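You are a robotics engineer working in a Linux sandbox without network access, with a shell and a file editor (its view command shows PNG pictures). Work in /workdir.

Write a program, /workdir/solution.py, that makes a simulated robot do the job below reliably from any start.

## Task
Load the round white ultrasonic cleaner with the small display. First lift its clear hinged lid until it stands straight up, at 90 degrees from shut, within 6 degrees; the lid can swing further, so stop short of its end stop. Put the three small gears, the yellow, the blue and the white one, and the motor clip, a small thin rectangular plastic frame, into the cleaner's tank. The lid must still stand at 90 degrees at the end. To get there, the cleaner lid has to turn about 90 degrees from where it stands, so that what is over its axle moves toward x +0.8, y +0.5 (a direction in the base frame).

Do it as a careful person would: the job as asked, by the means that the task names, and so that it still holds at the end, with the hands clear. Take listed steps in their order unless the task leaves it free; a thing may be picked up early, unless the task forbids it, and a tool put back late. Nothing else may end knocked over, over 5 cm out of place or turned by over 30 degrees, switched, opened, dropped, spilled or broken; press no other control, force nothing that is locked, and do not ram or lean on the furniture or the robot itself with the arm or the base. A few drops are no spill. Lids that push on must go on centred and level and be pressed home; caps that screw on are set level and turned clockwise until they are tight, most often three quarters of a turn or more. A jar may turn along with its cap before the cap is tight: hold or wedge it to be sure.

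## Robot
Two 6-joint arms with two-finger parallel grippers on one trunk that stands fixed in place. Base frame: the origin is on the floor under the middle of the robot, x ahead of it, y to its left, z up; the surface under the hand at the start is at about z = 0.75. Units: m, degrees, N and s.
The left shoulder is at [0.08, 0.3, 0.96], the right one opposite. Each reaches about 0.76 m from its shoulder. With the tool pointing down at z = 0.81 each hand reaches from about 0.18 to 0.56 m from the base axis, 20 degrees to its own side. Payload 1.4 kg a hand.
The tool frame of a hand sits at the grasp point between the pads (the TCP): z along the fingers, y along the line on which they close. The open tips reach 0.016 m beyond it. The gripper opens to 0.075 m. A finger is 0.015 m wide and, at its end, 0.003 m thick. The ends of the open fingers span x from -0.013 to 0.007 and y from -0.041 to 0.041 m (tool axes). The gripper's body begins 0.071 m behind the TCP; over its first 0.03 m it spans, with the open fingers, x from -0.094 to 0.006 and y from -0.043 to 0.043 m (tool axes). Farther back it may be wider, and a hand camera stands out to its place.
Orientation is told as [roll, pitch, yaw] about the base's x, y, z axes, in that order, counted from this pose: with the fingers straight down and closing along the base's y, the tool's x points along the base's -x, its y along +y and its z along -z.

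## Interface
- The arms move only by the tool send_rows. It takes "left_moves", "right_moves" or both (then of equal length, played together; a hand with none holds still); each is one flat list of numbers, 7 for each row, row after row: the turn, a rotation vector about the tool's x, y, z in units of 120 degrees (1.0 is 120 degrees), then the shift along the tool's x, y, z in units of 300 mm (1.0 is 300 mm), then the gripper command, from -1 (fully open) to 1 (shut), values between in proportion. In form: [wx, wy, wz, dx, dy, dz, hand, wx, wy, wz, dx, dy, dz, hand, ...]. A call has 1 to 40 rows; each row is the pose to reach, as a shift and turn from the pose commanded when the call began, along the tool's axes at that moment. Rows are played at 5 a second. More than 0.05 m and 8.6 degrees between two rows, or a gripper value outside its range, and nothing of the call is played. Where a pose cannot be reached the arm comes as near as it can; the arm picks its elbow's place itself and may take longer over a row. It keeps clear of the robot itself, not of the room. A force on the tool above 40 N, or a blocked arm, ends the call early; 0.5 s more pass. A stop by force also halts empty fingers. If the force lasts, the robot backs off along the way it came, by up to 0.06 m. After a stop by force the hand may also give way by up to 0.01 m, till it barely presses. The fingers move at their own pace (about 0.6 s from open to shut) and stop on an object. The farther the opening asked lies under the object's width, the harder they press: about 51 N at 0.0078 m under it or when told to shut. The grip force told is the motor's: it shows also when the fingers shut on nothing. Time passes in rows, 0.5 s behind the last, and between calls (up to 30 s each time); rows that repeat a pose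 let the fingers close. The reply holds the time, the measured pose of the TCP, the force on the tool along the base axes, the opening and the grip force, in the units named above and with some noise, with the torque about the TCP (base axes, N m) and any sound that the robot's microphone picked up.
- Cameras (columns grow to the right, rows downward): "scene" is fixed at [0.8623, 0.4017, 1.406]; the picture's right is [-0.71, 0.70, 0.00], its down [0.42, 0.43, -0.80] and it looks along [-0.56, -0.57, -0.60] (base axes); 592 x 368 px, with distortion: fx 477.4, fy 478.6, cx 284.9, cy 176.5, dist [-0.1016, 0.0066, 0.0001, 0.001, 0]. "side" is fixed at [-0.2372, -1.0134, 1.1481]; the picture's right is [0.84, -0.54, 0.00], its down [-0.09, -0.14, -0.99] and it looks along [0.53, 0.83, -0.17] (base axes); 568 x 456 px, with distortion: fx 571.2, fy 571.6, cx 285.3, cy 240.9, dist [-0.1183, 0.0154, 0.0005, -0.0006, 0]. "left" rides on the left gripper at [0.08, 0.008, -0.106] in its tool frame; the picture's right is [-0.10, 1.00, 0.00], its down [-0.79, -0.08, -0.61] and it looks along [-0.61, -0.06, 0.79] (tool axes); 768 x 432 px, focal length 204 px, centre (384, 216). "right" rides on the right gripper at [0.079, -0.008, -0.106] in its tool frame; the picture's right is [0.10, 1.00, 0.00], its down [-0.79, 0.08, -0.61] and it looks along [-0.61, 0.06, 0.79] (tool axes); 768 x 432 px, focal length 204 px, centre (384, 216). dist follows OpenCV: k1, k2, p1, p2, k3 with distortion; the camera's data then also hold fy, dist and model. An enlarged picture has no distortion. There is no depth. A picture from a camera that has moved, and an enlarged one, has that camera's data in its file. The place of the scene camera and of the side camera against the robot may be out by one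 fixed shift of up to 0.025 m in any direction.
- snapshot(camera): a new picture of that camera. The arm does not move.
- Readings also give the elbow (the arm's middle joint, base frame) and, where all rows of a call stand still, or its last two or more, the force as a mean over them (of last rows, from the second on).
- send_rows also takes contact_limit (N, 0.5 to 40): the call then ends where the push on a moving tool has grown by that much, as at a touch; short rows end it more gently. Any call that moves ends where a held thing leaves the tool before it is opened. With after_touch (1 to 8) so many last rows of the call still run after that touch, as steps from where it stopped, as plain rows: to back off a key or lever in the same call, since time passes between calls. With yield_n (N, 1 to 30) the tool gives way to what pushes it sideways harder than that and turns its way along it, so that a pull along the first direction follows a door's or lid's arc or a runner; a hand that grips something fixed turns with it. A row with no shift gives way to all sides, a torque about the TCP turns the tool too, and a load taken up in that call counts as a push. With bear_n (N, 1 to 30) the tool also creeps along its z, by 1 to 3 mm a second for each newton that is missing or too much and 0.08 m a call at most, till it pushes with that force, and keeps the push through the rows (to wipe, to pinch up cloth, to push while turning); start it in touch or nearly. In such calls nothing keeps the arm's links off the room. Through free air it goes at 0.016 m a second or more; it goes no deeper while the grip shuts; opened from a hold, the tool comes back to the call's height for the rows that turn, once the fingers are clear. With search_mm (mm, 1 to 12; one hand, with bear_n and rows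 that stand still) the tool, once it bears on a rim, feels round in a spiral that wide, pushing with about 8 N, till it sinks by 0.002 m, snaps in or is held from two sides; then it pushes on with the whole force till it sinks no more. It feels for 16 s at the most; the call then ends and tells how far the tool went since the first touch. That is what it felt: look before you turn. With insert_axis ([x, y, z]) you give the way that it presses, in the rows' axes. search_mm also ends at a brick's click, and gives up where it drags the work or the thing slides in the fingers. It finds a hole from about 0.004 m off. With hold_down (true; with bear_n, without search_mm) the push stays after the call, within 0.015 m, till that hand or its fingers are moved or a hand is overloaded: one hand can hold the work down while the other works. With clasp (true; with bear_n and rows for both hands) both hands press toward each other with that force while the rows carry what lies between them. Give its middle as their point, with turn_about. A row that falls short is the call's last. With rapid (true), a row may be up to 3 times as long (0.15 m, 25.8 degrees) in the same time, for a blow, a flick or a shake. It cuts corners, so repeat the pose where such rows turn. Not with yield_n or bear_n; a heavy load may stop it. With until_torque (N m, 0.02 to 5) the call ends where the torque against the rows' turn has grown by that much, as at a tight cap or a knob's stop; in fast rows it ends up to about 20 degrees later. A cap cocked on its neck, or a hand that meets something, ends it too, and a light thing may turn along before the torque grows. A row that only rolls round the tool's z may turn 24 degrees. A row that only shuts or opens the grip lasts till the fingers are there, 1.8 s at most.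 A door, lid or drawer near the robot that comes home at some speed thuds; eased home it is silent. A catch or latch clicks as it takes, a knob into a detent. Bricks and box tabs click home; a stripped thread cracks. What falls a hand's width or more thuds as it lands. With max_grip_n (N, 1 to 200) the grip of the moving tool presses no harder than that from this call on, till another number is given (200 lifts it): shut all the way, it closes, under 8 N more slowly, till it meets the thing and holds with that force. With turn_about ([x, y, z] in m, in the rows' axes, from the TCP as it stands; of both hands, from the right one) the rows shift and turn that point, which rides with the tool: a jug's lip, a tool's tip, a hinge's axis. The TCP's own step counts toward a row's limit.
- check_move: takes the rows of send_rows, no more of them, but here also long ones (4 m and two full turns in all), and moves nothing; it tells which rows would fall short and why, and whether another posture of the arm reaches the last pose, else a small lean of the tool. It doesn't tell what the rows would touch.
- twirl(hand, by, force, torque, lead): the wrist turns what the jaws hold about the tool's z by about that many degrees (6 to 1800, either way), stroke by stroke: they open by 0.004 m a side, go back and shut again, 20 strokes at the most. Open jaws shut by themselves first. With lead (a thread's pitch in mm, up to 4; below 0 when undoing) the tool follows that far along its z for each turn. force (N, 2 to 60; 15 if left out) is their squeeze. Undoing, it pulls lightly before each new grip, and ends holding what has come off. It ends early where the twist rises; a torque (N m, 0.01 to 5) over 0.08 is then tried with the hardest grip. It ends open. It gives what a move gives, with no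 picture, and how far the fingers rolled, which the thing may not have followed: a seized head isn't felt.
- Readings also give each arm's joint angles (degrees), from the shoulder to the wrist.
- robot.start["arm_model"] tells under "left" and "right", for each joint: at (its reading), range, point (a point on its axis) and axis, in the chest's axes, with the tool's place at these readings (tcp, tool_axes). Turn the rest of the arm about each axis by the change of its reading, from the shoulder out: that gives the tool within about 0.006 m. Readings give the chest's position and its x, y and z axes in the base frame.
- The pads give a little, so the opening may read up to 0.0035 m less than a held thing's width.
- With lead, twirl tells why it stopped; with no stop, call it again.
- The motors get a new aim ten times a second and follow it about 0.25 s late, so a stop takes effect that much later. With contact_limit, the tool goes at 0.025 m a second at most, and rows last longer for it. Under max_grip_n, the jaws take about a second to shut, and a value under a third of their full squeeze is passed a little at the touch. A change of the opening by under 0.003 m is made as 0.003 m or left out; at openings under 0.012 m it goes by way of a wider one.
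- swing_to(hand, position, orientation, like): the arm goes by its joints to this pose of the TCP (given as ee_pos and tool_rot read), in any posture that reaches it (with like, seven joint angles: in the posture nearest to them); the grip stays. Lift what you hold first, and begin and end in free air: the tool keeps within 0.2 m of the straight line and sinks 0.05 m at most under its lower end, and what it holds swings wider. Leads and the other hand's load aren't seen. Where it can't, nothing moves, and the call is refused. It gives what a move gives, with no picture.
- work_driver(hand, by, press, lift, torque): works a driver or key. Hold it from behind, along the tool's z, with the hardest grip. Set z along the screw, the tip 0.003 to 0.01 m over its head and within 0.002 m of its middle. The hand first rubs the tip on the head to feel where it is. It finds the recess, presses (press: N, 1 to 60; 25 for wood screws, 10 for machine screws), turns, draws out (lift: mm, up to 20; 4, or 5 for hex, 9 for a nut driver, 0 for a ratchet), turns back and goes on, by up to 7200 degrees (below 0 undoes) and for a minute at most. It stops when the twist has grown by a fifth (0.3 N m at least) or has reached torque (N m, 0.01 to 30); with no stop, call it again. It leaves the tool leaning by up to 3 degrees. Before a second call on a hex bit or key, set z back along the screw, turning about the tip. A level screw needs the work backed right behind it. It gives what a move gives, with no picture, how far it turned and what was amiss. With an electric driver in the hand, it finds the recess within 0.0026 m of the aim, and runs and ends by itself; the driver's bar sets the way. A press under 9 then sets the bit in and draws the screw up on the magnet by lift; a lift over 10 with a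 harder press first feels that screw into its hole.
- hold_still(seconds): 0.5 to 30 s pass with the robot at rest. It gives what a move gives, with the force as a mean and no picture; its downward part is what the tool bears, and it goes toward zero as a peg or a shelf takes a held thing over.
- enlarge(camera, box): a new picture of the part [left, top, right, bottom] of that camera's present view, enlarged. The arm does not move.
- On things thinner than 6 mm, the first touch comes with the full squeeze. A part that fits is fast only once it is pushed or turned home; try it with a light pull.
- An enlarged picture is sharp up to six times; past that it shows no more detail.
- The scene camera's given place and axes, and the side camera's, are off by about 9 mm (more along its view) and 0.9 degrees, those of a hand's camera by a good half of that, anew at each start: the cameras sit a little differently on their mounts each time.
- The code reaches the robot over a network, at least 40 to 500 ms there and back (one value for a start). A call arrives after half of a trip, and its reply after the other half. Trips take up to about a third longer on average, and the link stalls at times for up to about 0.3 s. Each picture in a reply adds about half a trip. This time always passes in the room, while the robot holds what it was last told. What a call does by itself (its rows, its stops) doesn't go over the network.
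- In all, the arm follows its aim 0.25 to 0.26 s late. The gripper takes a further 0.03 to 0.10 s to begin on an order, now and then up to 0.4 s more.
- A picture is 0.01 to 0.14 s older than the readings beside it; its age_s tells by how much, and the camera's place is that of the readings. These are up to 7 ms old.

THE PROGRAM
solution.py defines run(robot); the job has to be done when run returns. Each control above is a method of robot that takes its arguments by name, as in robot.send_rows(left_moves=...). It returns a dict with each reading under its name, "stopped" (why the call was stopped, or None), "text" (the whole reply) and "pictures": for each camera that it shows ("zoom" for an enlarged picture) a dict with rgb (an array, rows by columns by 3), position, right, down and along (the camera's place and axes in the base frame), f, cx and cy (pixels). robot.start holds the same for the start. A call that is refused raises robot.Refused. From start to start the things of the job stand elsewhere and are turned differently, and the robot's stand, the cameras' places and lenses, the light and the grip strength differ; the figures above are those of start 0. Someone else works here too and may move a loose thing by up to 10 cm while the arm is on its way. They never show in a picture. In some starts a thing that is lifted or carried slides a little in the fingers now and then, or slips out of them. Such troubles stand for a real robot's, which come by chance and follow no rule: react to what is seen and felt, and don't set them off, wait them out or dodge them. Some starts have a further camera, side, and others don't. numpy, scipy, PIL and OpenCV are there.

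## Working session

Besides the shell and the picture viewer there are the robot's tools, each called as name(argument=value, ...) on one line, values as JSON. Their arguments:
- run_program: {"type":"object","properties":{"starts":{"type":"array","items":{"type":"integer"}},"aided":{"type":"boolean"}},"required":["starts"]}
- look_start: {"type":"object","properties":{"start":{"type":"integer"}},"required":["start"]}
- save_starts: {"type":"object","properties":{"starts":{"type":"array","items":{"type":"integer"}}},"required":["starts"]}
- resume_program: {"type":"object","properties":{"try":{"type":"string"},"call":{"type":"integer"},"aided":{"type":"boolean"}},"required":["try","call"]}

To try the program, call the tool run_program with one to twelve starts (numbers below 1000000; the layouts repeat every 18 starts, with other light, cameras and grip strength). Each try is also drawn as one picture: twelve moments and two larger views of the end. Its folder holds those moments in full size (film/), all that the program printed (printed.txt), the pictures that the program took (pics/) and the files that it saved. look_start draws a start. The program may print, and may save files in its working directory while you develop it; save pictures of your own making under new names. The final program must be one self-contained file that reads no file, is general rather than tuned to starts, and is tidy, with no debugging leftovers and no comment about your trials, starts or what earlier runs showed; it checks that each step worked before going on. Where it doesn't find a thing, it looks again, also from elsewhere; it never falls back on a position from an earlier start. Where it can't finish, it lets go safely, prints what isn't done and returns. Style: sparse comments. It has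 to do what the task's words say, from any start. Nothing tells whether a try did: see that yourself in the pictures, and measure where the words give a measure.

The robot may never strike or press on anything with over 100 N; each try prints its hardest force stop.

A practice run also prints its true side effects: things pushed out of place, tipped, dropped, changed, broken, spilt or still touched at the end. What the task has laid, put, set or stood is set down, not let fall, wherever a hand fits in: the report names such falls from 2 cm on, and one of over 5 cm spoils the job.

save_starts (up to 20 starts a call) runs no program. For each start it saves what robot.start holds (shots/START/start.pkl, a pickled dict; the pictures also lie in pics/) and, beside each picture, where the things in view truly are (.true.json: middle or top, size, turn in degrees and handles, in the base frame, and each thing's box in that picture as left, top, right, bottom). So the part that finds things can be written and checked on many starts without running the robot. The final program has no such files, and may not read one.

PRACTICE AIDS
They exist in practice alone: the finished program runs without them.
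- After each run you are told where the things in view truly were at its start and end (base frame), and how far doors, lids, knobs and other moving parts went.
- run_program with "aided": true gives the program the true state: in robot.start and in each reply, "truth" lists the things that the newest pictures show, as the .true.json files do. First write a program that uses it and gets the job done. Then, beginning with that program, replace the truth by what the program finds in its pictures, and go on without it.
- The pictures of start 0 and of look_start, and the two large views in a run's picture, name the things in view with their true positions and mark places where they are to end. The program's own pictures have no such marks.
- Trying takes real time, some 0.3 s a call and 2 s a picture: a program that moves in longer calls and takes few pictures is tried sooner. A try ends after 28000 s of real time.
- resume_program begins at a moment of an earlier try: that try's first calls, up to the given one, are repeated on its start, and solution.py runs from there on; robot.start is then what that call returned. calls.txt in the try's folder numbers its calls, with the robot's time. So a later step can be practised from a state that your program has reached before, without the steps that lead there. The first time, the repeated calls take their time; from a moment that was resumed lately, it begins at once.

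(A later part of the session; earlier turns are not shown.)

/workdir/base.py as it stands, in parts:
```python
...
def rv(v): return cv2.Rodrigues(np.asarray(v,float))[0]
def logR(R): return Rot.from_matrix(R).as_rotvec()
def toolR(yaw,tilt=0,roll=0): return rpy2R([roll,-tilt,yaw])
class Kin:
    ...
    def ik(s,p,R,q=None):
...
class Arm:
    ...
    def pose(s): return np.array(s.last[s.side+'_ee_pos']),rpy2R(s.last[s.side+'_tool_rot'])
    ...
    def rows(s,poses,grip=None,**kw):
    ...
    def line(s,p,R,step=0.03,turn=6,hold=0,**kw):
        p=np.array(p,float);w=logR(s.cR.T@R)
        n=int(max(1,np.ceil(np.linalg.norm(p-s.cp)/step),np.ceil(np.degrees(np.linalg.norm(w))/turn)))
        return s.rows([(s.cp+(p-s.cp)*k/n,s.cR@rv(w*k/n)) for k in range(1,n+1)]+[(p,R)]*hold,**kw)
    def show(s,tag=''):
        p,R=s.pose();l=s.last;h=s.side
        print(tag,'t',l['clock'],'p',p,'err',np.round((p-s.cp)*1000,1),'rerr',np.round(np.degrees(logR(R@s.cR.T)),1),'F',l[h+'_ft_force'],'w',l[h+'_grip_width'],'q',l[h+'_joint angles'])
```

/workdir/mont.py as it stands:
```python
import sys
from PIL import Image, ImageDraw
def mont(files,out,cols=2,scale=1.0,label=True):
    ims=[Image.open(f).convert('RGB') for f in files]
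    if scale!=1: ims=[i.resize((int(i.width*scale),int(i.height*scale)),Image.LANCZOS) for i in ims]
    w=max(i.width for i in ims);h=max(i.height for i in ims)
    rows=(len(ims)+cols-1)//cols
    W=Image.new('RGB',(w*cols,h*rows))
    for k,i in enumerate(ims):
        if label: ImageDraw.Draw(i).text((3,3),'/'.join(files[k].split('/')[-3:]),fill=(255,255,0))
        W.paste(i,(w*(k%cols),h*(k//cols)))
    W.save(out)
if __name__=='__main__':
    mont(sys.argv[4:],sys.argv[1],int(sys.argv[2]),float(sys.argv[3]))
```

View /workdir/v/m.png

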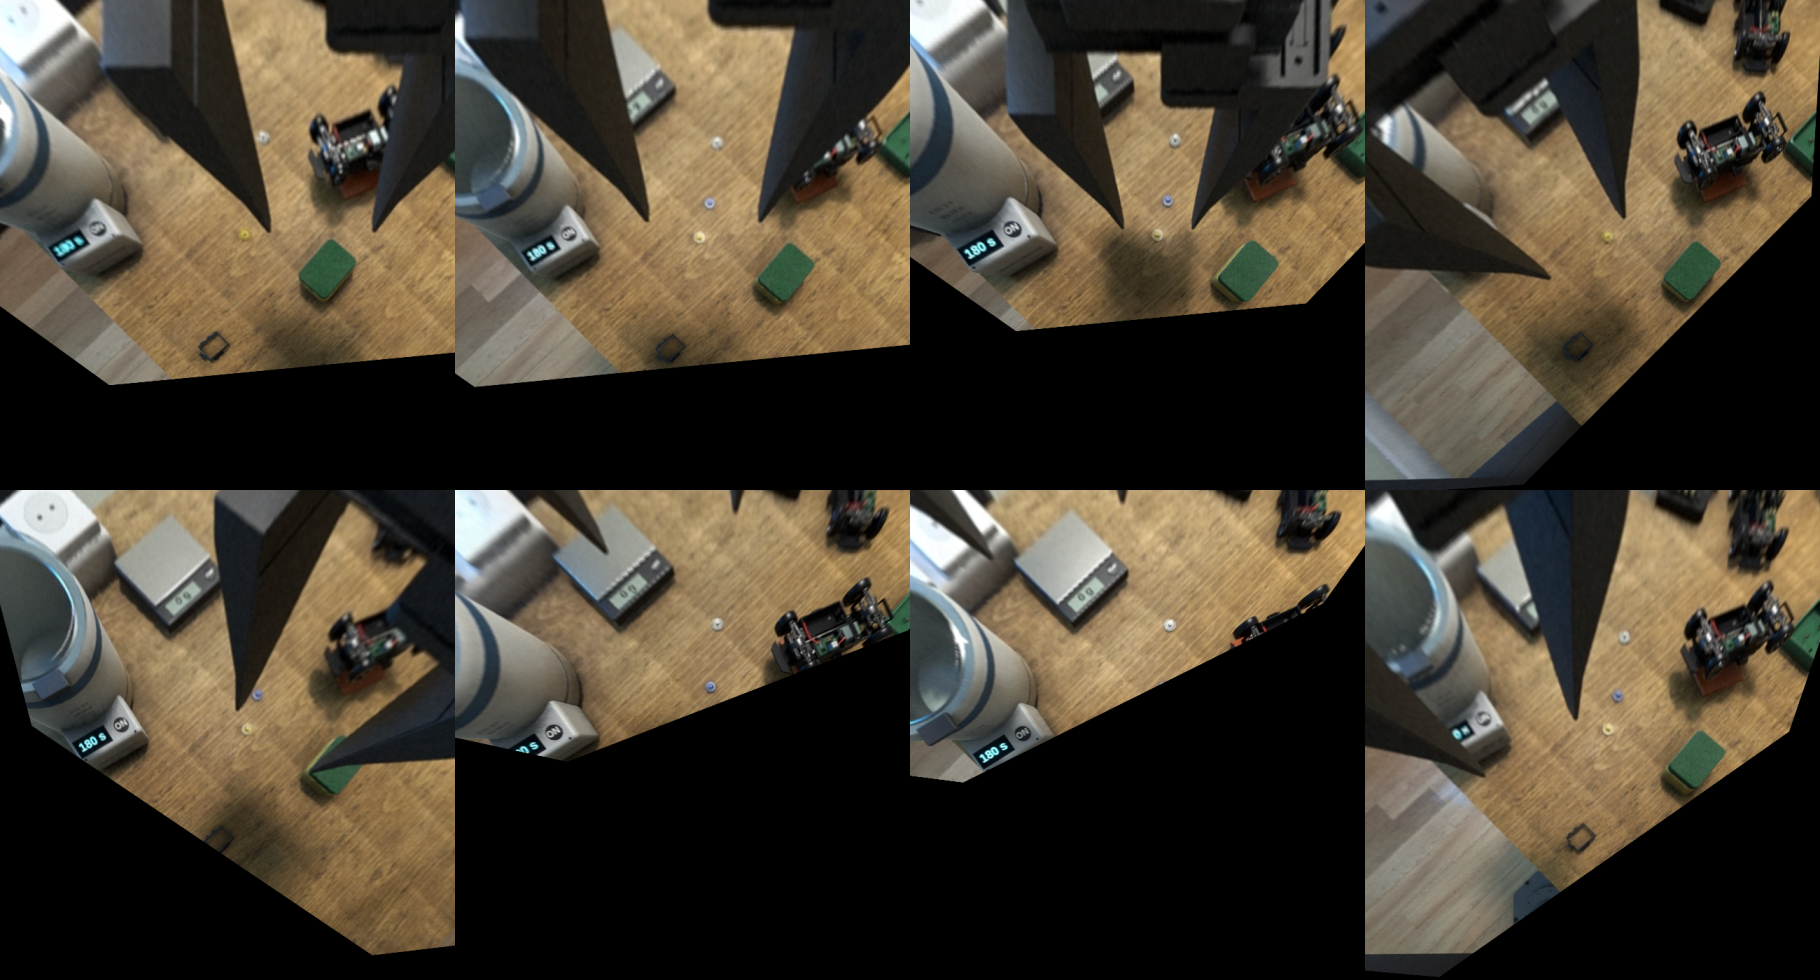

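```bash
cd /workdir; cat > an2.py <<'E'
from base import *
import sys,time
from scipy.optimize import least_squares
from scipy.sparse import lil_matrix
np.set_printoptions(precision=1,suppress=True,linewidth=200)
d=pickle.load(open(sys.argv[1]+'/log.pkl','rb'));log=d['log']
def camR(p): 
    u,_,v=np.linalg.svd(np.c_[p['right'],p['down'],p['along']]);return u@v
def K(p): return np.array([[p['f'],0,p['cx']-.5],[0,p.get('fy',p['f']),p['cy']-.5],[0,0,1]])
def Hw(p,R=None,c=None,z=0.75):
    R=camR(p) if R is None else R; c=p['position'] if c is None else c
    return K(p)@R.T@np.c_[[1,0,0],[0,1,0],np.array([0,0,z])-c]
def ap(H,x): 
    y=np.c_[x,np.ones(len(x))]@H.T; return y[:,:2]/y[:,2:]
res=0.0007
G=np.array([[0,-res,0.8],[-res,0,0.1],[0,0,1]])
sift=cv2.SIFT_create(3000,contrastThreshold=0.01,edgeThreshold=15)
F=[];t=time.time()
for l in log:
    p=l['pic'];H=Hw(p)@G
    im=cv2.warpPerspective(p['rgb'],H,(850,900),flags=cv2.INTER_CUBIC|cv2.WARP_INVERSE_MAP).astype(np.float32)+1
    s=cv2.GaussianBlur(im,(0,0),2)
    wood=(s[...,0]>1.2*s[...,2])&(s[...,0]>s[...,1])&(s[...,0]>60)
    wood=cv2.erode(wood.astype(np.uint8),np.ones((11,11)))
    g=np.log(im.sum(2)); g=g-cv2.GaussianBlur(g,(0,0),8)
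    g=np.clip(128+g*500,0,255).astype(np.uint8)
    kp=sift.detect(g,wood)
    for k in kp:k.angle=0
    kp=list({(k.pt):k for k in kp}.values())
    kp,de=sift.compute(g,kp)
    xy=np.array([k.pt for k in kp])
    F.append((ap(G,xy),ap(H,xy),de))
print(time.time()-t,[len(f[0]) for f in F])
M=[]
for i in range(len(F)):
  row=[]
  for j in range(i):
    a,b=F[i],F[j]
    D=(a[2]**2).sum(1)[:,None]+(b[2]**2).sum(1)[None]-2*a[2]@b[2].T
    dd=((a[0][:,None]-b[0][None])**2).sum(2); D[dd>0.04**2]=1e9
    k=D.argmin(1);m=D.min(1);D[np.arange(len(k)),k]=1e9;ok=(m<0.6*D.min(1))&(m<1e8)
    n=0
    if ok.sum()>15:
        H,inl=cv2.findHomography(a[0][ok],b[0][k[ok]],cv2.RANSAC,0.001)
        inl=inl.ravel()>0;n=inl.sum()
        if n>20:
            s=np.random.permutation(n)[:60]
            M.append((i,j,a[1][ok][inl][s],b[1][k[ok]][inl][s]))
    row.append(int(n))
  if i%5==0: print(i,row)
N=len(log)
def poses(x): return [(rv(x[6*i:6*i+3])@camR(l['pic']),l['pic']['position']+x[6*i+3:6*i+6]) for i,l in enumerate(log)]
def f(x):
    Hs=[Hw(l['pic'],R,c) for l,(R,c) in zip(log,poses(x))];Hi=[np.linalg.inv(h) for h in Hs]
    r=[np.r_[(ap(Hs[j]@Hi[i],a)-b).ravel(),(ap(Hs[i]@Hi[j],b)-a).ravel()]/1 for i,j,a,b in M]
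    return np.concatenate(r+[x*np.tile([3,3,3,20,20,20],N)])
r0=f(np.zeros(6*N));S=lil_matrix((len(r0),6*N),dtype=int);o=0
for i,j,a,b in M:
    S[o:o+4*len(a),6*i:6*i+6]=1;S[o:o+4*len(a),6*j:6*j+6]=1;o+=4*len(a)
S[o:,:]=np.eye(6*N)
x=np.zeros(6*N)
from scipy.optimize._numdiff import approx_derivative,group_columns
gr=group_columns(S)
for it in range(8):
    r=f(x);J=approx_derivative(f,x,'2-point',sparsity=(S,gr),f0=r,abs_step=1e-6).tocsr()
    w=1/(1+(r/(5 if it<3 else 0.6))**2);w[o:]=1
    A=(J.T@J.multiply(w[:,None])).toarray();x-=np.linalg.solve(A,J.T@(w*r))
print('med',np.median(np.abs(f(x)[:o])))
P=poses(x)
pickle.dump(P,open(sys.argv[1]+'/ba.pkl','wb'))
G=np.array([[0,-.0005,0.7],[-.0005,0,-0.1],[0,0,1]])
st=np.array([cv2.warpPerspective(l['pic']['rgb'],Hw(l['pic'],R,c,0.753)@G,(400,900),flags=cv2.INTER_CUBIC|cv2.WARP_INVERSE_MAP) for l,(R,c) in zip(log,P)]).astype(np.float32)
st[st.sum(3)<5]=np.nan
med=np.nan_to_num(np.nanmedian(st,0)).astype(np.uint8)
for t in d['start']['truth']:
    if t['name'] in('spur gear','motor clip'):
        u=ap(np.linalg.inv(G),np.array([t['centre'][:2]]))[0];cv2.drawMarker(med,tuple(int(round(v)) for v in u),(255,0,0),cv2.MARKER_CROSS,8)
cv2.imwrite(sys.argv[1]+'/map.png',np.rot90(med)[...,::-1])
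for l,(R,c) in zip(log,P):
    p,Rt=l['pose'];dR=R@camR(l['pic']).T
    pt=c+dR@(p-l['pic']['position'])
    print(np.degrees(l['q']),'rot',np.degrees(logR(dR)),'intool',np.degrees(Rt.T@logR(dR)),'cam',(c-l['pic']['position'])*1000,'tcp',(pt-p)*1000)
E
python3 an2.py runs/004_start0 2>&1 | grep -v -i warn; python3 an2.py runs/004_start18 2>&1| tail -28; python3 mont.py v/m.png 1 1 runs/004_start*/map.png
```

```text
8.762349605560303 [1116, 1031, 1067, 1177, 856, 511, 435, 620, 667, 1252, 731, 882, 882, 1542, 1004, 455, 1160, 1306, 903, 523, 1628, 1156, 888, 581, 511, 1212]
0 []
5 [131, 148, 154, 214, 226]
10 [205, 205, 199, 182, 151, 90, 93, 131, 267, 213]
15 [173, 186, 188, 142, 108, 90, 126, 165, 98, 90, 119, 187, 124, 101, 178]
20 [34, 59, 19, 45, 29, 35, 32, 51, 16, 91, 19, 27, 60, 147, 18, 47, 68, 413, 341, 53]
25 [483, 416, 426, 361, 276, 145, 178, 322, 202, 234, 202, 394, 203, 210, 461, 176, 204, 32, 8, 0, 22, 198, 277, 168, 127]
med 0.20956381903101118
[-0.3 26.8 93.3 59.9 90.4 -0.2] rot [-1.7 -0.8  0.3] intool [ 1.7 -0.8 -0.3] cam [1.2 0.7 1.9] tcp [ 2.6 -2.2  2.9]
[ 7.3 26.8 89.3 63.4 90.2  7.2] rot [-1.8 -1.   0.2] intool [ 1.8 -1.  -0.2] cam [2.1 0.5 1.2] tcp [ 3.8 -2.5  2.5]
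[14.5 28.6 86.4 64.5 90.  14.5] rot [-1.7 -1.3  0.2] intool [ 1.7 -1.3 -0.2] cam [1.2 0.3 0.3] tcp [ 3.6 -2.6  2. ]
[13.3 40.3 67.5 71.7 90.1 13.4] rot [-1.8 -1.2  0.4] intool [ 1.8 -1.2 -0.5] cam [0.2 2.1 0.3] tcp [ 2.4 -0.5  1.8]
[13.1 42.6 74.8 61.8 90.1 13.3] rot [-1.8 -1.2  0.4] intool [ 1.8 -1.2 -0.4] cam [0.4 2.  0.9] tcp [ 2.5 -0.7  2.4]
[13.2 46.4 80.  52.9 90.1 13.3] rot [-1.8 -1.2  0.4] intool [ 1.8 -1.2 -0.4] cam [0.7 1.7 1. ] tcp [ 2.7 -1.   2.5]
[14.4 38.3 97.1 45.  90.  14.5] rot [-1.8 -1.2  0.2] intool [ 1.8 -1.2 -0.2] cam [2.1 0.2 0.7] tcp [ 4.4 -2.8  2.3]
[14.4 32.9 93.7 54.2 90.  14.5] rot [-1.8 -1.3  0.2] intool [ 1.8 -1.3 -0.2] cam [1.9 0.6 0.4] tcp [ 4.4 -2.4  2. ]
[ 18.8  31.4  91.   58.3  90.  -20.6] rot [-1.7 -1.4  0.2] intool [ 2.2 -0.  -0.2] cam [-1.1 -3.4  3.2] tcp [ 1.5 -6.4  3.1]
[ 22.1  27.6  96.4  56.8  90.  -57.5] rot [-1.8 -1.6  0.2] intool [ 1.9  1.4 -0.2] cam [-0.6 -7.6  6.4] tcp [  2.2 -10.9   4.2]
[ 19.3  30.4  90.7  58.6  90.1 -21.3] rot [-1.6 -1.5  0.5] intool [ 2.2 -0.1 -0.5] cam [-1.3 -2.1  3.5] tcp [ 1.  -4.6  3.4]
[14.8 31.  90.2 58.6 90.1 14.2] rot [-1.8 -1.3  0.5] intool [ 1.8 -1.3 -0.5] cam [0.8 1.9 0.8] tcp [ 3.1 -0.6  2.4]
[11.2 28.3 95.2 57.1 90.1 50.6] rot [-1.8 -1.1  0.5] intool [ 0.7 -2.  -0.5] cam [ 5.3  2.9 -1.2] tcp [7.7 0.3 1.5]
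[  9.4  22.3 103.9  54.2  90.   89. ] rot [-1.7 -1.2  0.5] intool [-0.8 -1.9 -0.5] cam [ 9.4  1.4 -0.8] tcp [12.3 -1.6  2.1]
[14.4 30.2 90.9 58.4 90.1 14.9] rot [-1.7 -1.3  0.1] intool [ 1.7 -1.3 -0.1] cam [1.4 0.6 0.7] tcp [ 3.8 -2.4  2.4]
[13.3 48.1 62.1 87.6 86.2 12.3] rot [-1.7 -1.7  1.1] intool [ 1.9 -1.7 -0.5] cam [1.6 2.  0. ] tcp [ 5.1 -0.9  1.1]
[ 15.3  21.1 107.9  26.4  96.4  14.1] rot [-1.6 -1.  -0.6] intool [ 1.6 -1.  -0.2] cam [ 0.3  0.4 -0. ] tcp [ 1.5 -2.4  1.9]
[12.  38.5 77.3 37.6 90.3 -3.2] rot [-1.7 -1.  -0.4] intool [ 1.9 -0.5 -0.5] cam [-3.1  0.8 -0. ] tcp [-1.8 -1.8  0.9]
[10.6 43.9 76.2 18.8 90.9 -0.4] rot [-1.4 -0.7 -0.7] intool [ 1.6 -0.4 -0.5] cam [-3.2  1.3 -1.1] tcp [-2.5 -0.9 -0.2]
[ 9.  54.1 63.2  8.7 90.1 -1.1] rot [ 0.5 -5.4 -1.2] intool [ 1.3 -5.4  0.4] cam [-14.1  -1.4 -17. ] tcp [-14.3  -4.1  -4.4]
[20.8 44.7 62.1 48.6 92.1 -0.2] rot [-1.7 -1.1 -0.5] intool [ 2.  -0.5 -0.4] cam [-3.2 -1.9 -0.7] tcp [-1.6 -4.6  0.2]
[27.9 43.7 56.1 74.8 92.8  2.8] rot [-1.8 -1.6  0. ] intool [ 2.3 -0.7 -0.2] cam [-2.  -1.5  0.1] tcp [ 0.7 -4.4  1.2]
[33.1 23.3 97.9 54.1 93.1  3.1] rot [-1.6 -1.8  0.1] intool [ 2.2 -0.8 -0.2] cam [-1.3 -1.8  0.5] tcp [ 1.8 -4.4  1.7]
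[ 27.7  14.6 123.6  36.7  93.    2.5] rot [-1.6 -1.7  0.3] intool [ 2.2 -0.9 -0.4] cam [-0.1 -0.6  1.2] tcp [ 2.7 -3.   2.5]
[ 27.2  21.5 126.9  25.5  93.    2. ] rot [-1.6 -1.7  0.2] intool [ 2.2 -0.9 -0.4] cam [ 0.3 -0.7  1.6] tcp [ 3.1 -3.1  3. ]
[  0.1  21.5 101.4  50.7  90.5   0. ] rot [-1.8 -0.8  0.2] intool [ 1.7 -0.8 -0.4] cam [0.8 1.7 1.8] tcp [ 2.1 -0.9  2.9]
25 [500, 443, 363, 288, 280, 208, 206, 335, 238, 260, 245, 330, 191, 247, 368, 186, 213, 77, 25, 0, 58, 185, 234, 220, 119]
med 0.1310697295438601
[-0.3 26.8 93.3 59.9 90.4 -0.2] rot [-1.8 -1.2  0. ] intool [ 1.8 -1.2 -0. ] cam [-2.1 -2.1  0.9] tcp [ 0.1 -5.4  2.3]
[ 7.4 26.8 89.9 63.3 90.1  7.4] rot [-1.9 -1.5 -0. ] intool [ 1.9 -1.5  0. ] cam [-1.7 -1.8  0. ] tcp [ 1.  -5.2  2. ]
[14.5 28.8 86.4 64.4 90.  14.4] rot [-1.8 -1.7 -0. ] intool [ 1.8 -1.7  0. ] cam [-1.5 -0.7 -0.7] tcp [ 1.7 -4.   1.6]
[13.1 40.3 67.6 71.6 90.  13.2] rot [-1.8 -1.6  0.2] intool [ 1.8 -1.6 -0.2] cam [-1.9  0.4 -0.5] tcp [ 1.1 -2.6  1.6]
[13.1 42.4 74.9 62.  90.  13.2] rot [-1.9 -1.6  0.2] intool [ 1.9 -1.6 -0.2] cam [-1.5  0.4 -1. ] tcp [ 1.3 -2.7  1. ]
[13.2 46.5 79.6 53.2 90.  13.2] rot [-1.9 -1.5  0.2] intool [ 1.8 -1.5 -0.2] cam [-1.4  0.5 -1.5] tcp [ 1.4 -2.6  0.5]
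[14.4 38.2 96.7 45.4 90.  14.4] rot [-1.8 -1.6 -0. ] intool [ 1.8 -1.6  0. ] cam [-0.8 -1.1 -1.9] tcp [ 2.2 -4.5  0.1]
[14.4 33.  93.4 54.4 90.  14.4] rot [-1.8 -1.7 -0. ] intool [ 1.8 -1.7  0. ] cam [-1.1 -1.  -1.5] tcp [ 2.  -4.4  0.6]
[ 18.6  31.5  91.   58.4  90.  -20.8] rot [-1.6 -1.8 -0.1] intool [ 2.3 -0.4  0.1] cam [ 3.8 -2.3  1.7] tcp [ 7.2 -5.3  1.9]
[ 22.1  27.5  96.6  56.6  90.  -57.5] rot [-1.3 -1.6 -0.1] intool [1.8 1.  0.1] cam [ 8.9 -0.4  5.1] tcp [12.  -2.9  3.5]
[ 19.1  30.1  91.3  58.3  90.  -21.3] rot [-1.5 -1.8  0.3] intool [ 2.3 -0.4 -0.3] cam [ 3.7 -0.7  2.2] tcp [ 6.7 -3.2  2.5]
[14.9 31.  90.2 58.6 90.  14.2] rot [-1.8 -1.7  0.3] intool [ 1.9 -1.6 -0.3] cam [-1.6  0.3 -0.9] tcp [ 1.4 -2.7  1.2]
[11.  28.4 95.  57.2 89.9 50.6] rot [-2.2 -1.4  0.3] intool [ 0.8 -2.4 -0.3] cam [-5.   5.  -2.9] tcp [-2.2  1.4  0.4]
[  9.5  22.4 103.7  54.2  90.   89.1] rot [-2.2 -1.1  0.3] intool [-0.7 -2.4 -0.3] cam [-4.  10.6 -2.9] tcp [-1.6  6.7  0.6]
[14.3 30.3 90.9 58.3 90.  14.9] rot [-1.9 -1.7 -0.1] intool [ 1.9 -1.7  0.1] cam [-1.2 -0.6 -0.8] tcp [ 1.8 -4.1  1.4]
[13.3 47.8 62.5 87.5 86.4 12.4] rot [-1.8 -2.   0.8] intool [ 1.9 -2.  -0.2] cam [-2.1  0.5 -0.5] tcp [ 2.2 -2.7  0.8]
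[ 15.4  20.6 108.2  26.5  96.3  14.3] rot [-1.7 -1.3 -0.9] intool [ 1.9 -1.3  0. ] cam [-0.1 -0.8 -1.4] tcp [ 1.4 -4.4  1.2]
[12.1 38.8 76.5 38.3 90.6 -3.2] rot [-1.7 -1.3 -0.7] intool [ 2.1 -0.8 -0.3] cam [ 1.  -0.5 -0.3] tcp [ 2.8 -3.7  1.2]
[10.6 43.8 76.5 18.8 90.7 -0.7] rot [-1.5 -1.1 -1. ] intool [ 2.  -0.8 -0.3] cam [ 1.6 -0.2 -1.9] tcp [ 2.7 -3.2 -0.2]
[ 9.  54.2 63.2  8.1 89.9 -1.2] rot [-0.9 -2.3 -1.3] intool [ 1.8 -2.1 -0.3] cam [-0.6 -1.5 -6.8] tcp [-0.2 -4.3 -2. ]
[21.  44.6 62.  48.5 92.2  0. ] rot [-1.7 -1.5 -0.8] intool [ 2.3 -0.8 -0.2] cam [ 2.2 -1.3 -1.6] tcp [ 4.4 -4.6 -0.1]
[28.2 43.9 56.  74.8 92.9  2.8] rot [-1.6 -1.9 -0.2] intool [ 2.3 -1.   0. ] cam [ 1.9 -0.6 -0.1] tcp [ 5.3 -3.6  1.5]
[33.  23.2 98.1 54.  93.   2.8] rot [-1.5 -2.1 -0.2] intool [ 2.4 -1.1  0. ] cam [ 2.1 -0.1  0.2] tcp [ 5.9 -2.9  1.9]
[ 27.7  14.4 123.9  36.5  93.    2.4] rot [-1.6 -2.1  0.1] intool [ 2.3 -1.2 -0.2] cam [ 1.3 -0.1 -0.1] tcp [ 4.8 -2.7  1.8]
[ 27.1  21.8 126.7  25.3  93.    2. ] rot [-1.6 -2.1  0. ] intool [ 2.3 -1.3 -0.2] cam [ 1.9 -0.4 -0.7] tcp [ 5.4 -3.   1.3]
[ -0.1  21.8 101.2  50.6  90.3  -0.2] rot [-1.9 -1.2 -0. ] intool [ 1.9 -1.2 -0.2] cam [-2.  -1.5  0.6] tcp [-0.1 -4.7  2.3]
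```

View /workdir/v/m.png

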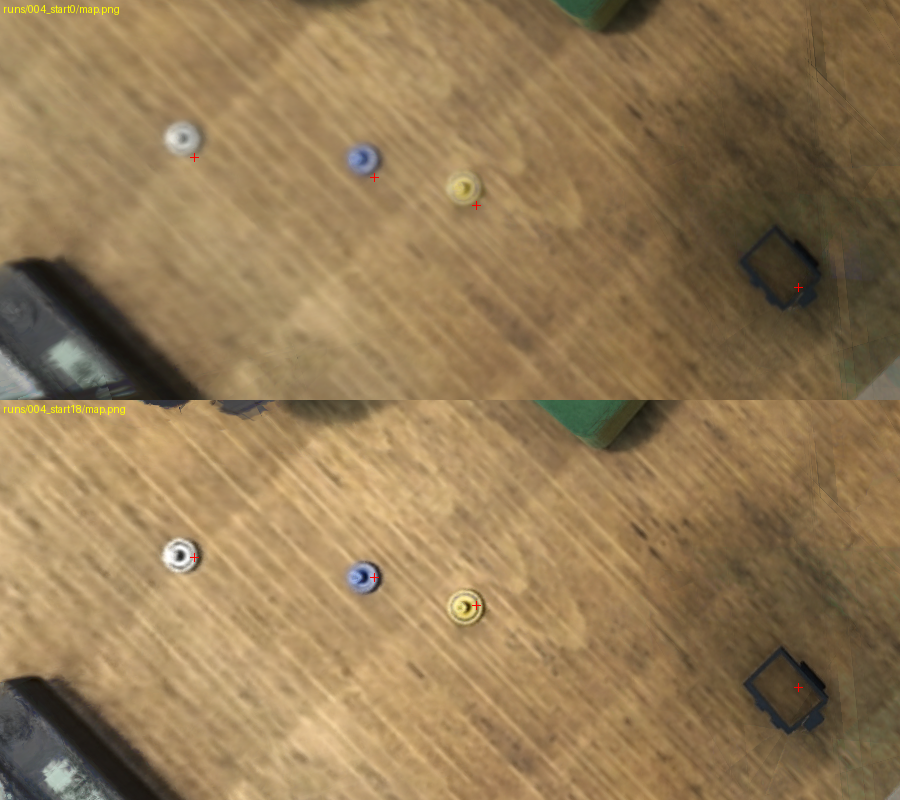

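```bash
cd /workdir; cat >> base.py <<'E'
def camR(p): 
    u,_,v=np.linalg.svd(np.c_[p['right'],p['down'],p['along']]);return u@v
def K(p): return np.array([[p['f'],0,p['cx']-.5],[0,p.get('fy',p['f']),p['cy']-.5],[0,0,1]])
def proj(p,X,R=None,c=None):
    R=camR(p) if R is None else R; c=p['position'] if c is None else c
    Y=(np.atleast_2d(X)-c)@R
    return cv2.projectPoints(Y,np.zeros(3),np.zeros(3),K(p),np.array(p.get('dist',[0.]*5)))[0][:,0]
def ap(H,x): 
    y=np.c_[x,np.ones(len(x))]@H.T; return y[:,:2]/y[:,2:]
def Hw(p,R=None,c=None,z=0.75):
    R=camR(p) if R is None else R; c=p['position'] if c is None else c
    return K(p)@R.T@np.c_[[1,0,0],[0,1,0],np.array([0,0,z])-c]
def zoomat(robot,cam,pic,X,half):
    u=proj(pic,X)[0];h,w=pic['rgb'].shape[:2];hy=half;hx=half*w/h
    u=np.clip(u,[hx,hy],[w-hx,h-hy])
    return robot.enlarge(camera=cam,box=[float(u[0]-hx),float(u[1]-hy),float(u[0]+hx),float(u[1]+hy)])['pictures']['zoom']
E
cat > ex2.py <<'E'
def run(robot):
    a=Arm(robot,'right'); log=[]; S=robot.start['pictures']; gz=[]
    def snap(tag):
        r=robot.snapshot(camera='right'); a.show(tag)
        log.append(dict(pic=r['pictures']['right'],q=a.q(),pose=a.pose(),cmd=(a.cp,a.cR),zoom=[],F=a.last['right_ft_force'],T=a.last['right_wrist_torque']))
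        return r['pictures']['right']
    def go(p,y,t=0,**k):
        q,e=a.kin.ik(np.array(p),toolR(y,t),a.q())
        if e>0: print('unreachable',p,y,t); return False
        a.line(p,toolR(y,t),hold=3,**k); return True
    snap('s')
    for g in (-1,0.3,1):
        go([.40,-.30,.885],0,grip=g); a.rows([(a.cp,a.cR)]*4); snap('g')
        log[-1]['zoom'].append(robot.enlarge(camera='right',box=[304,171,464,261])['pictures']['zoom']); log[-1]['w']=a.last['right_grip_width']
    v=np.array([.42,-.22,0])-S['side']['position']; y0=np.degrees(np.arctan2(v[1],v[0])); print('y0',y0)
    for y,g in ((y0,0.3),(y0-90,0.3),(y0-45,-1)):
        if go([.42,-.22,.87],y,grip=g):
            snap('gr');p,R=a.pose()
            for cam in('side','scene'):
                for back,half in ((0.01,38),(0.09,90)):
                    gz.append((zoomat(robot,cam,S[cam],p-back*R[:,2],half),p,R))
    lid=[t for t in robot.start['truth'] if t['name']=='cleaner lid'][0]; c=np.array(lid['centre']); h=np.array(lid['handles'][0])
    d=(c-h);d[2]=0;d/=np.linalg.norm(d); yl=np.degrees(np.arctan2(d[1],d[0]))
    for off,z,y,t in ((-.16,.90,yl,0),(-.12,.87,yl,0),(-.12,.90,yl,20),(-.04,.92,yl,10),(0,.93,yl-60,10),(0.02,.95,yl,20),(-.12,.90,yl+40,0),(-.14,.86,yl-50,0)):
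        p=c+d*off;p[2]=z
        if go(p,y,t,grip=-1):
            pic=snap('c')
            log[-1]['zoom'].append(zoomat(robot,'right',pic,c-[0,0,.02],105))
            log[-1]['zoom'].append(zoomat(robot,'right',pic,h,40))
    pickle.dump(dict(log=log,gz=gz,start={k:v for k,v in robot.start.items()}),open('log.pkl','wb'))
E
cat base.py ex2.py > solution.py
```

```text
(no output)
```

run_program(starts=[9], aided=true)

```text
start 9: the program ran to its end; ended at 40 s after 59 calls; force stops 0; side effects: none; picture: runs/005_start9/film.png
truly, at the start (base frame, m): cleaner lid middle [0.455, -0.009, 0.842], turned to -0.0 degrees (shut 0.0, open 105.0); spur gear middle [0.574, -0.144, 0.753], turned 173.0 degrees; ultrasonic cleaner middle [0.444, -0.023, 0.794], turned -37.0 degrees; spur gear middle [0.34, -0.206, 0.753], turned -24.0 degrees; spur gear middle [0.556, -0.202, 0.753], turned 109.0 degrees; motor clip middle [0.368, -0.161, 0.753], turned -15.0 degrees; running chassis front left wheel middle [0.48, -0.292, 0.79], turned to 0.0 degrees (shut 0.0, open 360.0); sponge middle [0.371, -0.279, 0.762]; car power switch middle [0.502, -0.314, 0.8], slid to 0.0 (shut 0.0, open 0.008); running chassis middle [0.527, -0.321, 0.791], turned 25.0 degrees; running chassis front right wheel middle [0.534, -0.267, 0.79], turned to 0.0 degrees (shut 0.0, open 360.0); running chassis pinion gear middle [0.53, -0.355, 0.79], turned to 0.0 degrees (shut 0.0, open 360.0); running chassis rear left wheel middle [0.52, -0.377, 0.79], turned to 0.0 degrees (shut 0.0, open 360.0); running chassis drive gear middle [0.537, -0.342, 0.791], turned to 0.0 degrees (shut 0.0, open 360.0); pit stand middle [0.527, -0.322, 0.765], turned 25.0 degrees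; running chassis rear right wheel middle [0.574, -0.352, 0.79], turned to 0.0 degrees (shut 0.0, open 360.0)
truly, at the end (base frame, m): cleaner lid middle [0.455, -0.009, 0.842], turned to -0.0 degrees (shut 0.0, open 105.0); spur gear middle [0.574, -0.144, 0.753], turned 173.0 degrees; ultrasonic cleaner middle [0.444, -0.023, 0.794], turned -37.0 degrees; spur gear middle [0.34, -0.206, 0.753], turned -24.0 degrees; spur gear middle [0.556, -0.202, 0.753], turned 109.0 degrees; motor clip middle [0.368, -0.161, 0.753], turned -15.0 degrees; cleaner start button middle [0.423, -0.091, 0.786], slid to -0.0 (shut 0.0, open 0.002); sponge middle [0.371, -0.279, 0.762]; running chassis front left wheel middle [0.48, -0.292, 0.79], turned to 0.0 degrees (shut 0.0, open 360.0); running chassis front right wheel middle [0.534, -0.267, 0.79], turned to 0.0 degrees (shut 0.0, open 360.0); car power switch middle [0.502, -0.314, 0.8], slid to 0.0 (shut 0.0, open 0.008); ultrasonic cleaner plug middle [0.583, 0.159, 0.793], turned -45.0 degrees; running chassis middle [0.527, -0.321, 0.791], turned 25.0 degrees; ultrasonic cleaner cord middle [0.527, 0.097, 0.777]; pit stand middle [0.527, -0.322, 0.765], turned 25.0 degrees; scale tare button middle [0.632, -0.105, 0.765], slid to -0.0 (shut 0.0, open 0.002)
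truly, parts that move: cleaner lid turns from 0 (shut) to 105 (open) degrees: -0 at the start, -0 to -0 on the way, -0 at the end; running chassis front left wheel turns from 0 (shut) to 360 (open) degrees: 0 at the start, 0 to 0 on the way, 0 at the end; car power switch slides from 0 (shut) to 8 (open) mm: 0 at the start, 0 to 0 on the way, 0 at the end; running chassis front right wheel turns from 0 (shut) to 360 (open) degrees: 0 at the start, 0 to 0 on the way, 0 at the end; running chassis pinion gear turns from 0 (shut) to 360 (open) degrees: 0 at the start, 0 to 0 on the way, 0 at the end; running chassis rear left wheel turns from 0 (shut) to 360 (open) degrees: 0 at the start, 0 to 0 on the way, 0 at the end; running chassis drive gear turns from 0 (shut) to 360 (open) degrees: 0 at the start, 0 to 0 on the way, 0 at the end; running chassis rear right wheel turns from 0 (shut) to 360 (open) degrees: 0 at the start, 0 to 0 on the way, 0 at the end
s t 0.0 p [ 0.3977 -0.3003  0.8845] err [0. 0. 0.] rerr [0. 0. 0.] F [0.5, -0.4, 0.7] w 0.075 q [-0.2, 26.8, 0.0, 93.3, 59.8, 89.6, -0.2]
g t 2.8 p [ 0.398  -0.3003  0.8846] err [-2.  -0.3 -0.4] rerr [ 0.2 -0.2  0. ] F [-3.3, -0.6, -1.3] w 0.075 q [-0.1, 26.8, 0.0, 93.2, 59.8, 89.8, -0.2]
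g t 6.2 p [ 0.3989 -0.3003  0.886 ] err [-1.1 -0.3  1. ] rerr [ 0.1 -0.1  0. ] F [-3.3, 0.1, -0.4] w 0.0264 q [-0.1, 27.0, 0.0, 92.6, 60.3, 89.9, -0.1]
g t 9.2 p [ 0.3991 -0.3005  0.886 ] err [-0.9 -0.5  1. ] rerr [ 0.1 -0.2  0. ] F [-1.8, -0.1, -0.1] w 0.0 q [-0.1, 27.0, 0.0, 92.6, 60.3, 89.9, -0.1]
y0 43.44759971636739
gr t 12.2 p [ 0.4183 -0.2202  0.8727] err [-1.7 -0.2  2.7] rerr [ 0.1 -0.2 -0.5] F [-3.8, -1.1, -0.3] w 0.026 q [15.7, 32.6, 0.0, 87.1, 60.1, 90.0, -27.3]
gr t 16.8 p [ 0.4189 -0.2198  0.8665] err [-1.1  0.2 -3.5] rerr [-0.1  0.5  0.5] F [4.0, 0.9, -0.3] w 0.026 q [7.1, 30.9, 0.0, 91.4, 58.3, 90.0, 53.3]
gr t 20.4 p [ 0.4187 -0.2209  0.8721] err [-1.3 -0.9  2.1] rerr [ 0.1 -0.1 -0.4] F [-4.4, -1.4, -0.5] w 0.075 q [10.9, 33.8, 0.0, 85.4, 60.7, 90.0, 12.9]
c t 24.0 p [ 0.3606 -0.1361  0.8964] err [ 1.6  0.9 -3.6] rerr [ 0.   0.2 -0.3] F [0.8, 0.5, -1.1] w 0.075 q [31.3, 26.6, 0.0, 90.7, 62.8, 89.9, -21.6]
c t 25.9 p [ 0.3816 -0.1069  0.8724] err [-1.4 -1.9  2.4] rerr [0.1 0.1 0.2] F [-3.8, -4.1, 0.2] w 0.075 q [33.2, 35.1, 0.0, 83.1, 61.8, 89.9, -20.0]
c t 28.1 p [ 0.3823 -0.1054  0.8975] err [-0.7 -0.4 -2.5] rerr [-0.5  0.3 -0.2] F [3.3, 1.5, 1.1] w 0.075 q [30.4, 17.5, 0.0, 103.0, 41.5, 82.8, -21.4]
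c t 30.1 p [ 0.4307 -0.0416  0.9238] err [-0.3 -0.6  3.8] rerr [ 0.8 -0.3  0.3] F [-5.6, -4.3, -1.8] w 0.075 q [35.3, 42.5, 0.0, 58.2, 69.0, 86.5, -17.8]
unreachable [ 0.455 -0.009  0.93 ] -6.869897645844041 10
c t 32.2 p [0.4684 0.0055 0.9538] err [ 1.4 -1.5  3.8] rerr [-0.1 -0.8 -0.1] F [-0.7, -0.5, 1.0] w 0.075 q [36.5, 51.2, 0.0, 36.7, 72.3, 84.9, -15.8]
c t 35.2 p [ 0.3824 -0.1051  0.8962] err [-0.6 -0.1 -3.8] rerr [-0.2  0.8 -0.4] F [5.7, 2.2, -0.2] w 0.075 q [36.6, 30.9, 0.0, 84.3, 65.6, 89.7, -56.1]
c t 39.7 p [ 0.3702 -0.1215  0.8564] err [-0.8 -0.5 -3.6] rerr [-0.3  0.5  0.5] F [3.1, 1.0, -0.6] w 0.075 q [27.1, 32.8, 0.0, 90.8, 57.0, 90.1, 23.5]
```

```bash
cd /workdir; cat > an3.py <<'E'
from base import *
d=pickle.load(open('runs/005_start9/log.pkl','rb'))
def grid(ims,cols,out,s=1):
    h=max(i.shape[0] for i in ims);w=max(i.shape[1] for i in ims);rows=-(-len(ims)//cols)
    W=np.zeros((rows*h,cols*w,3),np.uint8)
    for k,i in enumerate(ims): W[k//cols*h:k//cols*h+i.shape[0],k%cols*w:k%cols*w+i.shape[1]]=i
    cv2.imwrite(out,cv2.resize(W,None,fx=s,fy=s,interpolation=cv2.INTER_AREA)[...,::-1])
gam=lambda i:(255*(i/255.)**0.6).astype(np.uint8)
grid([gam(g[0]['rgb']) for g in d['gz']],4,'v/m.png',0.85)
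print([g[0]['f'] for g in d['gz']])
grid([gam(l['zoom'][0]['rgb']) for l in d['log'][1:4]],2,'v/m2.png')
grid([z['rgb'] for l in d['log'][7:] for z in l['zoom']][:8],2,'v/m3.png')
grid([z['rgb'] for l in d['log'][7:] for z in l['zoom']][8:],2,'v/m4.png')
E
python3 an3.py
```

```text
[3358.1, 1406.3, 2051.8, 853.7, 3358.1, 1406.3, 2048.8, 853.2, 3358.1, 1405.6, 2048.8, 852.9]
```

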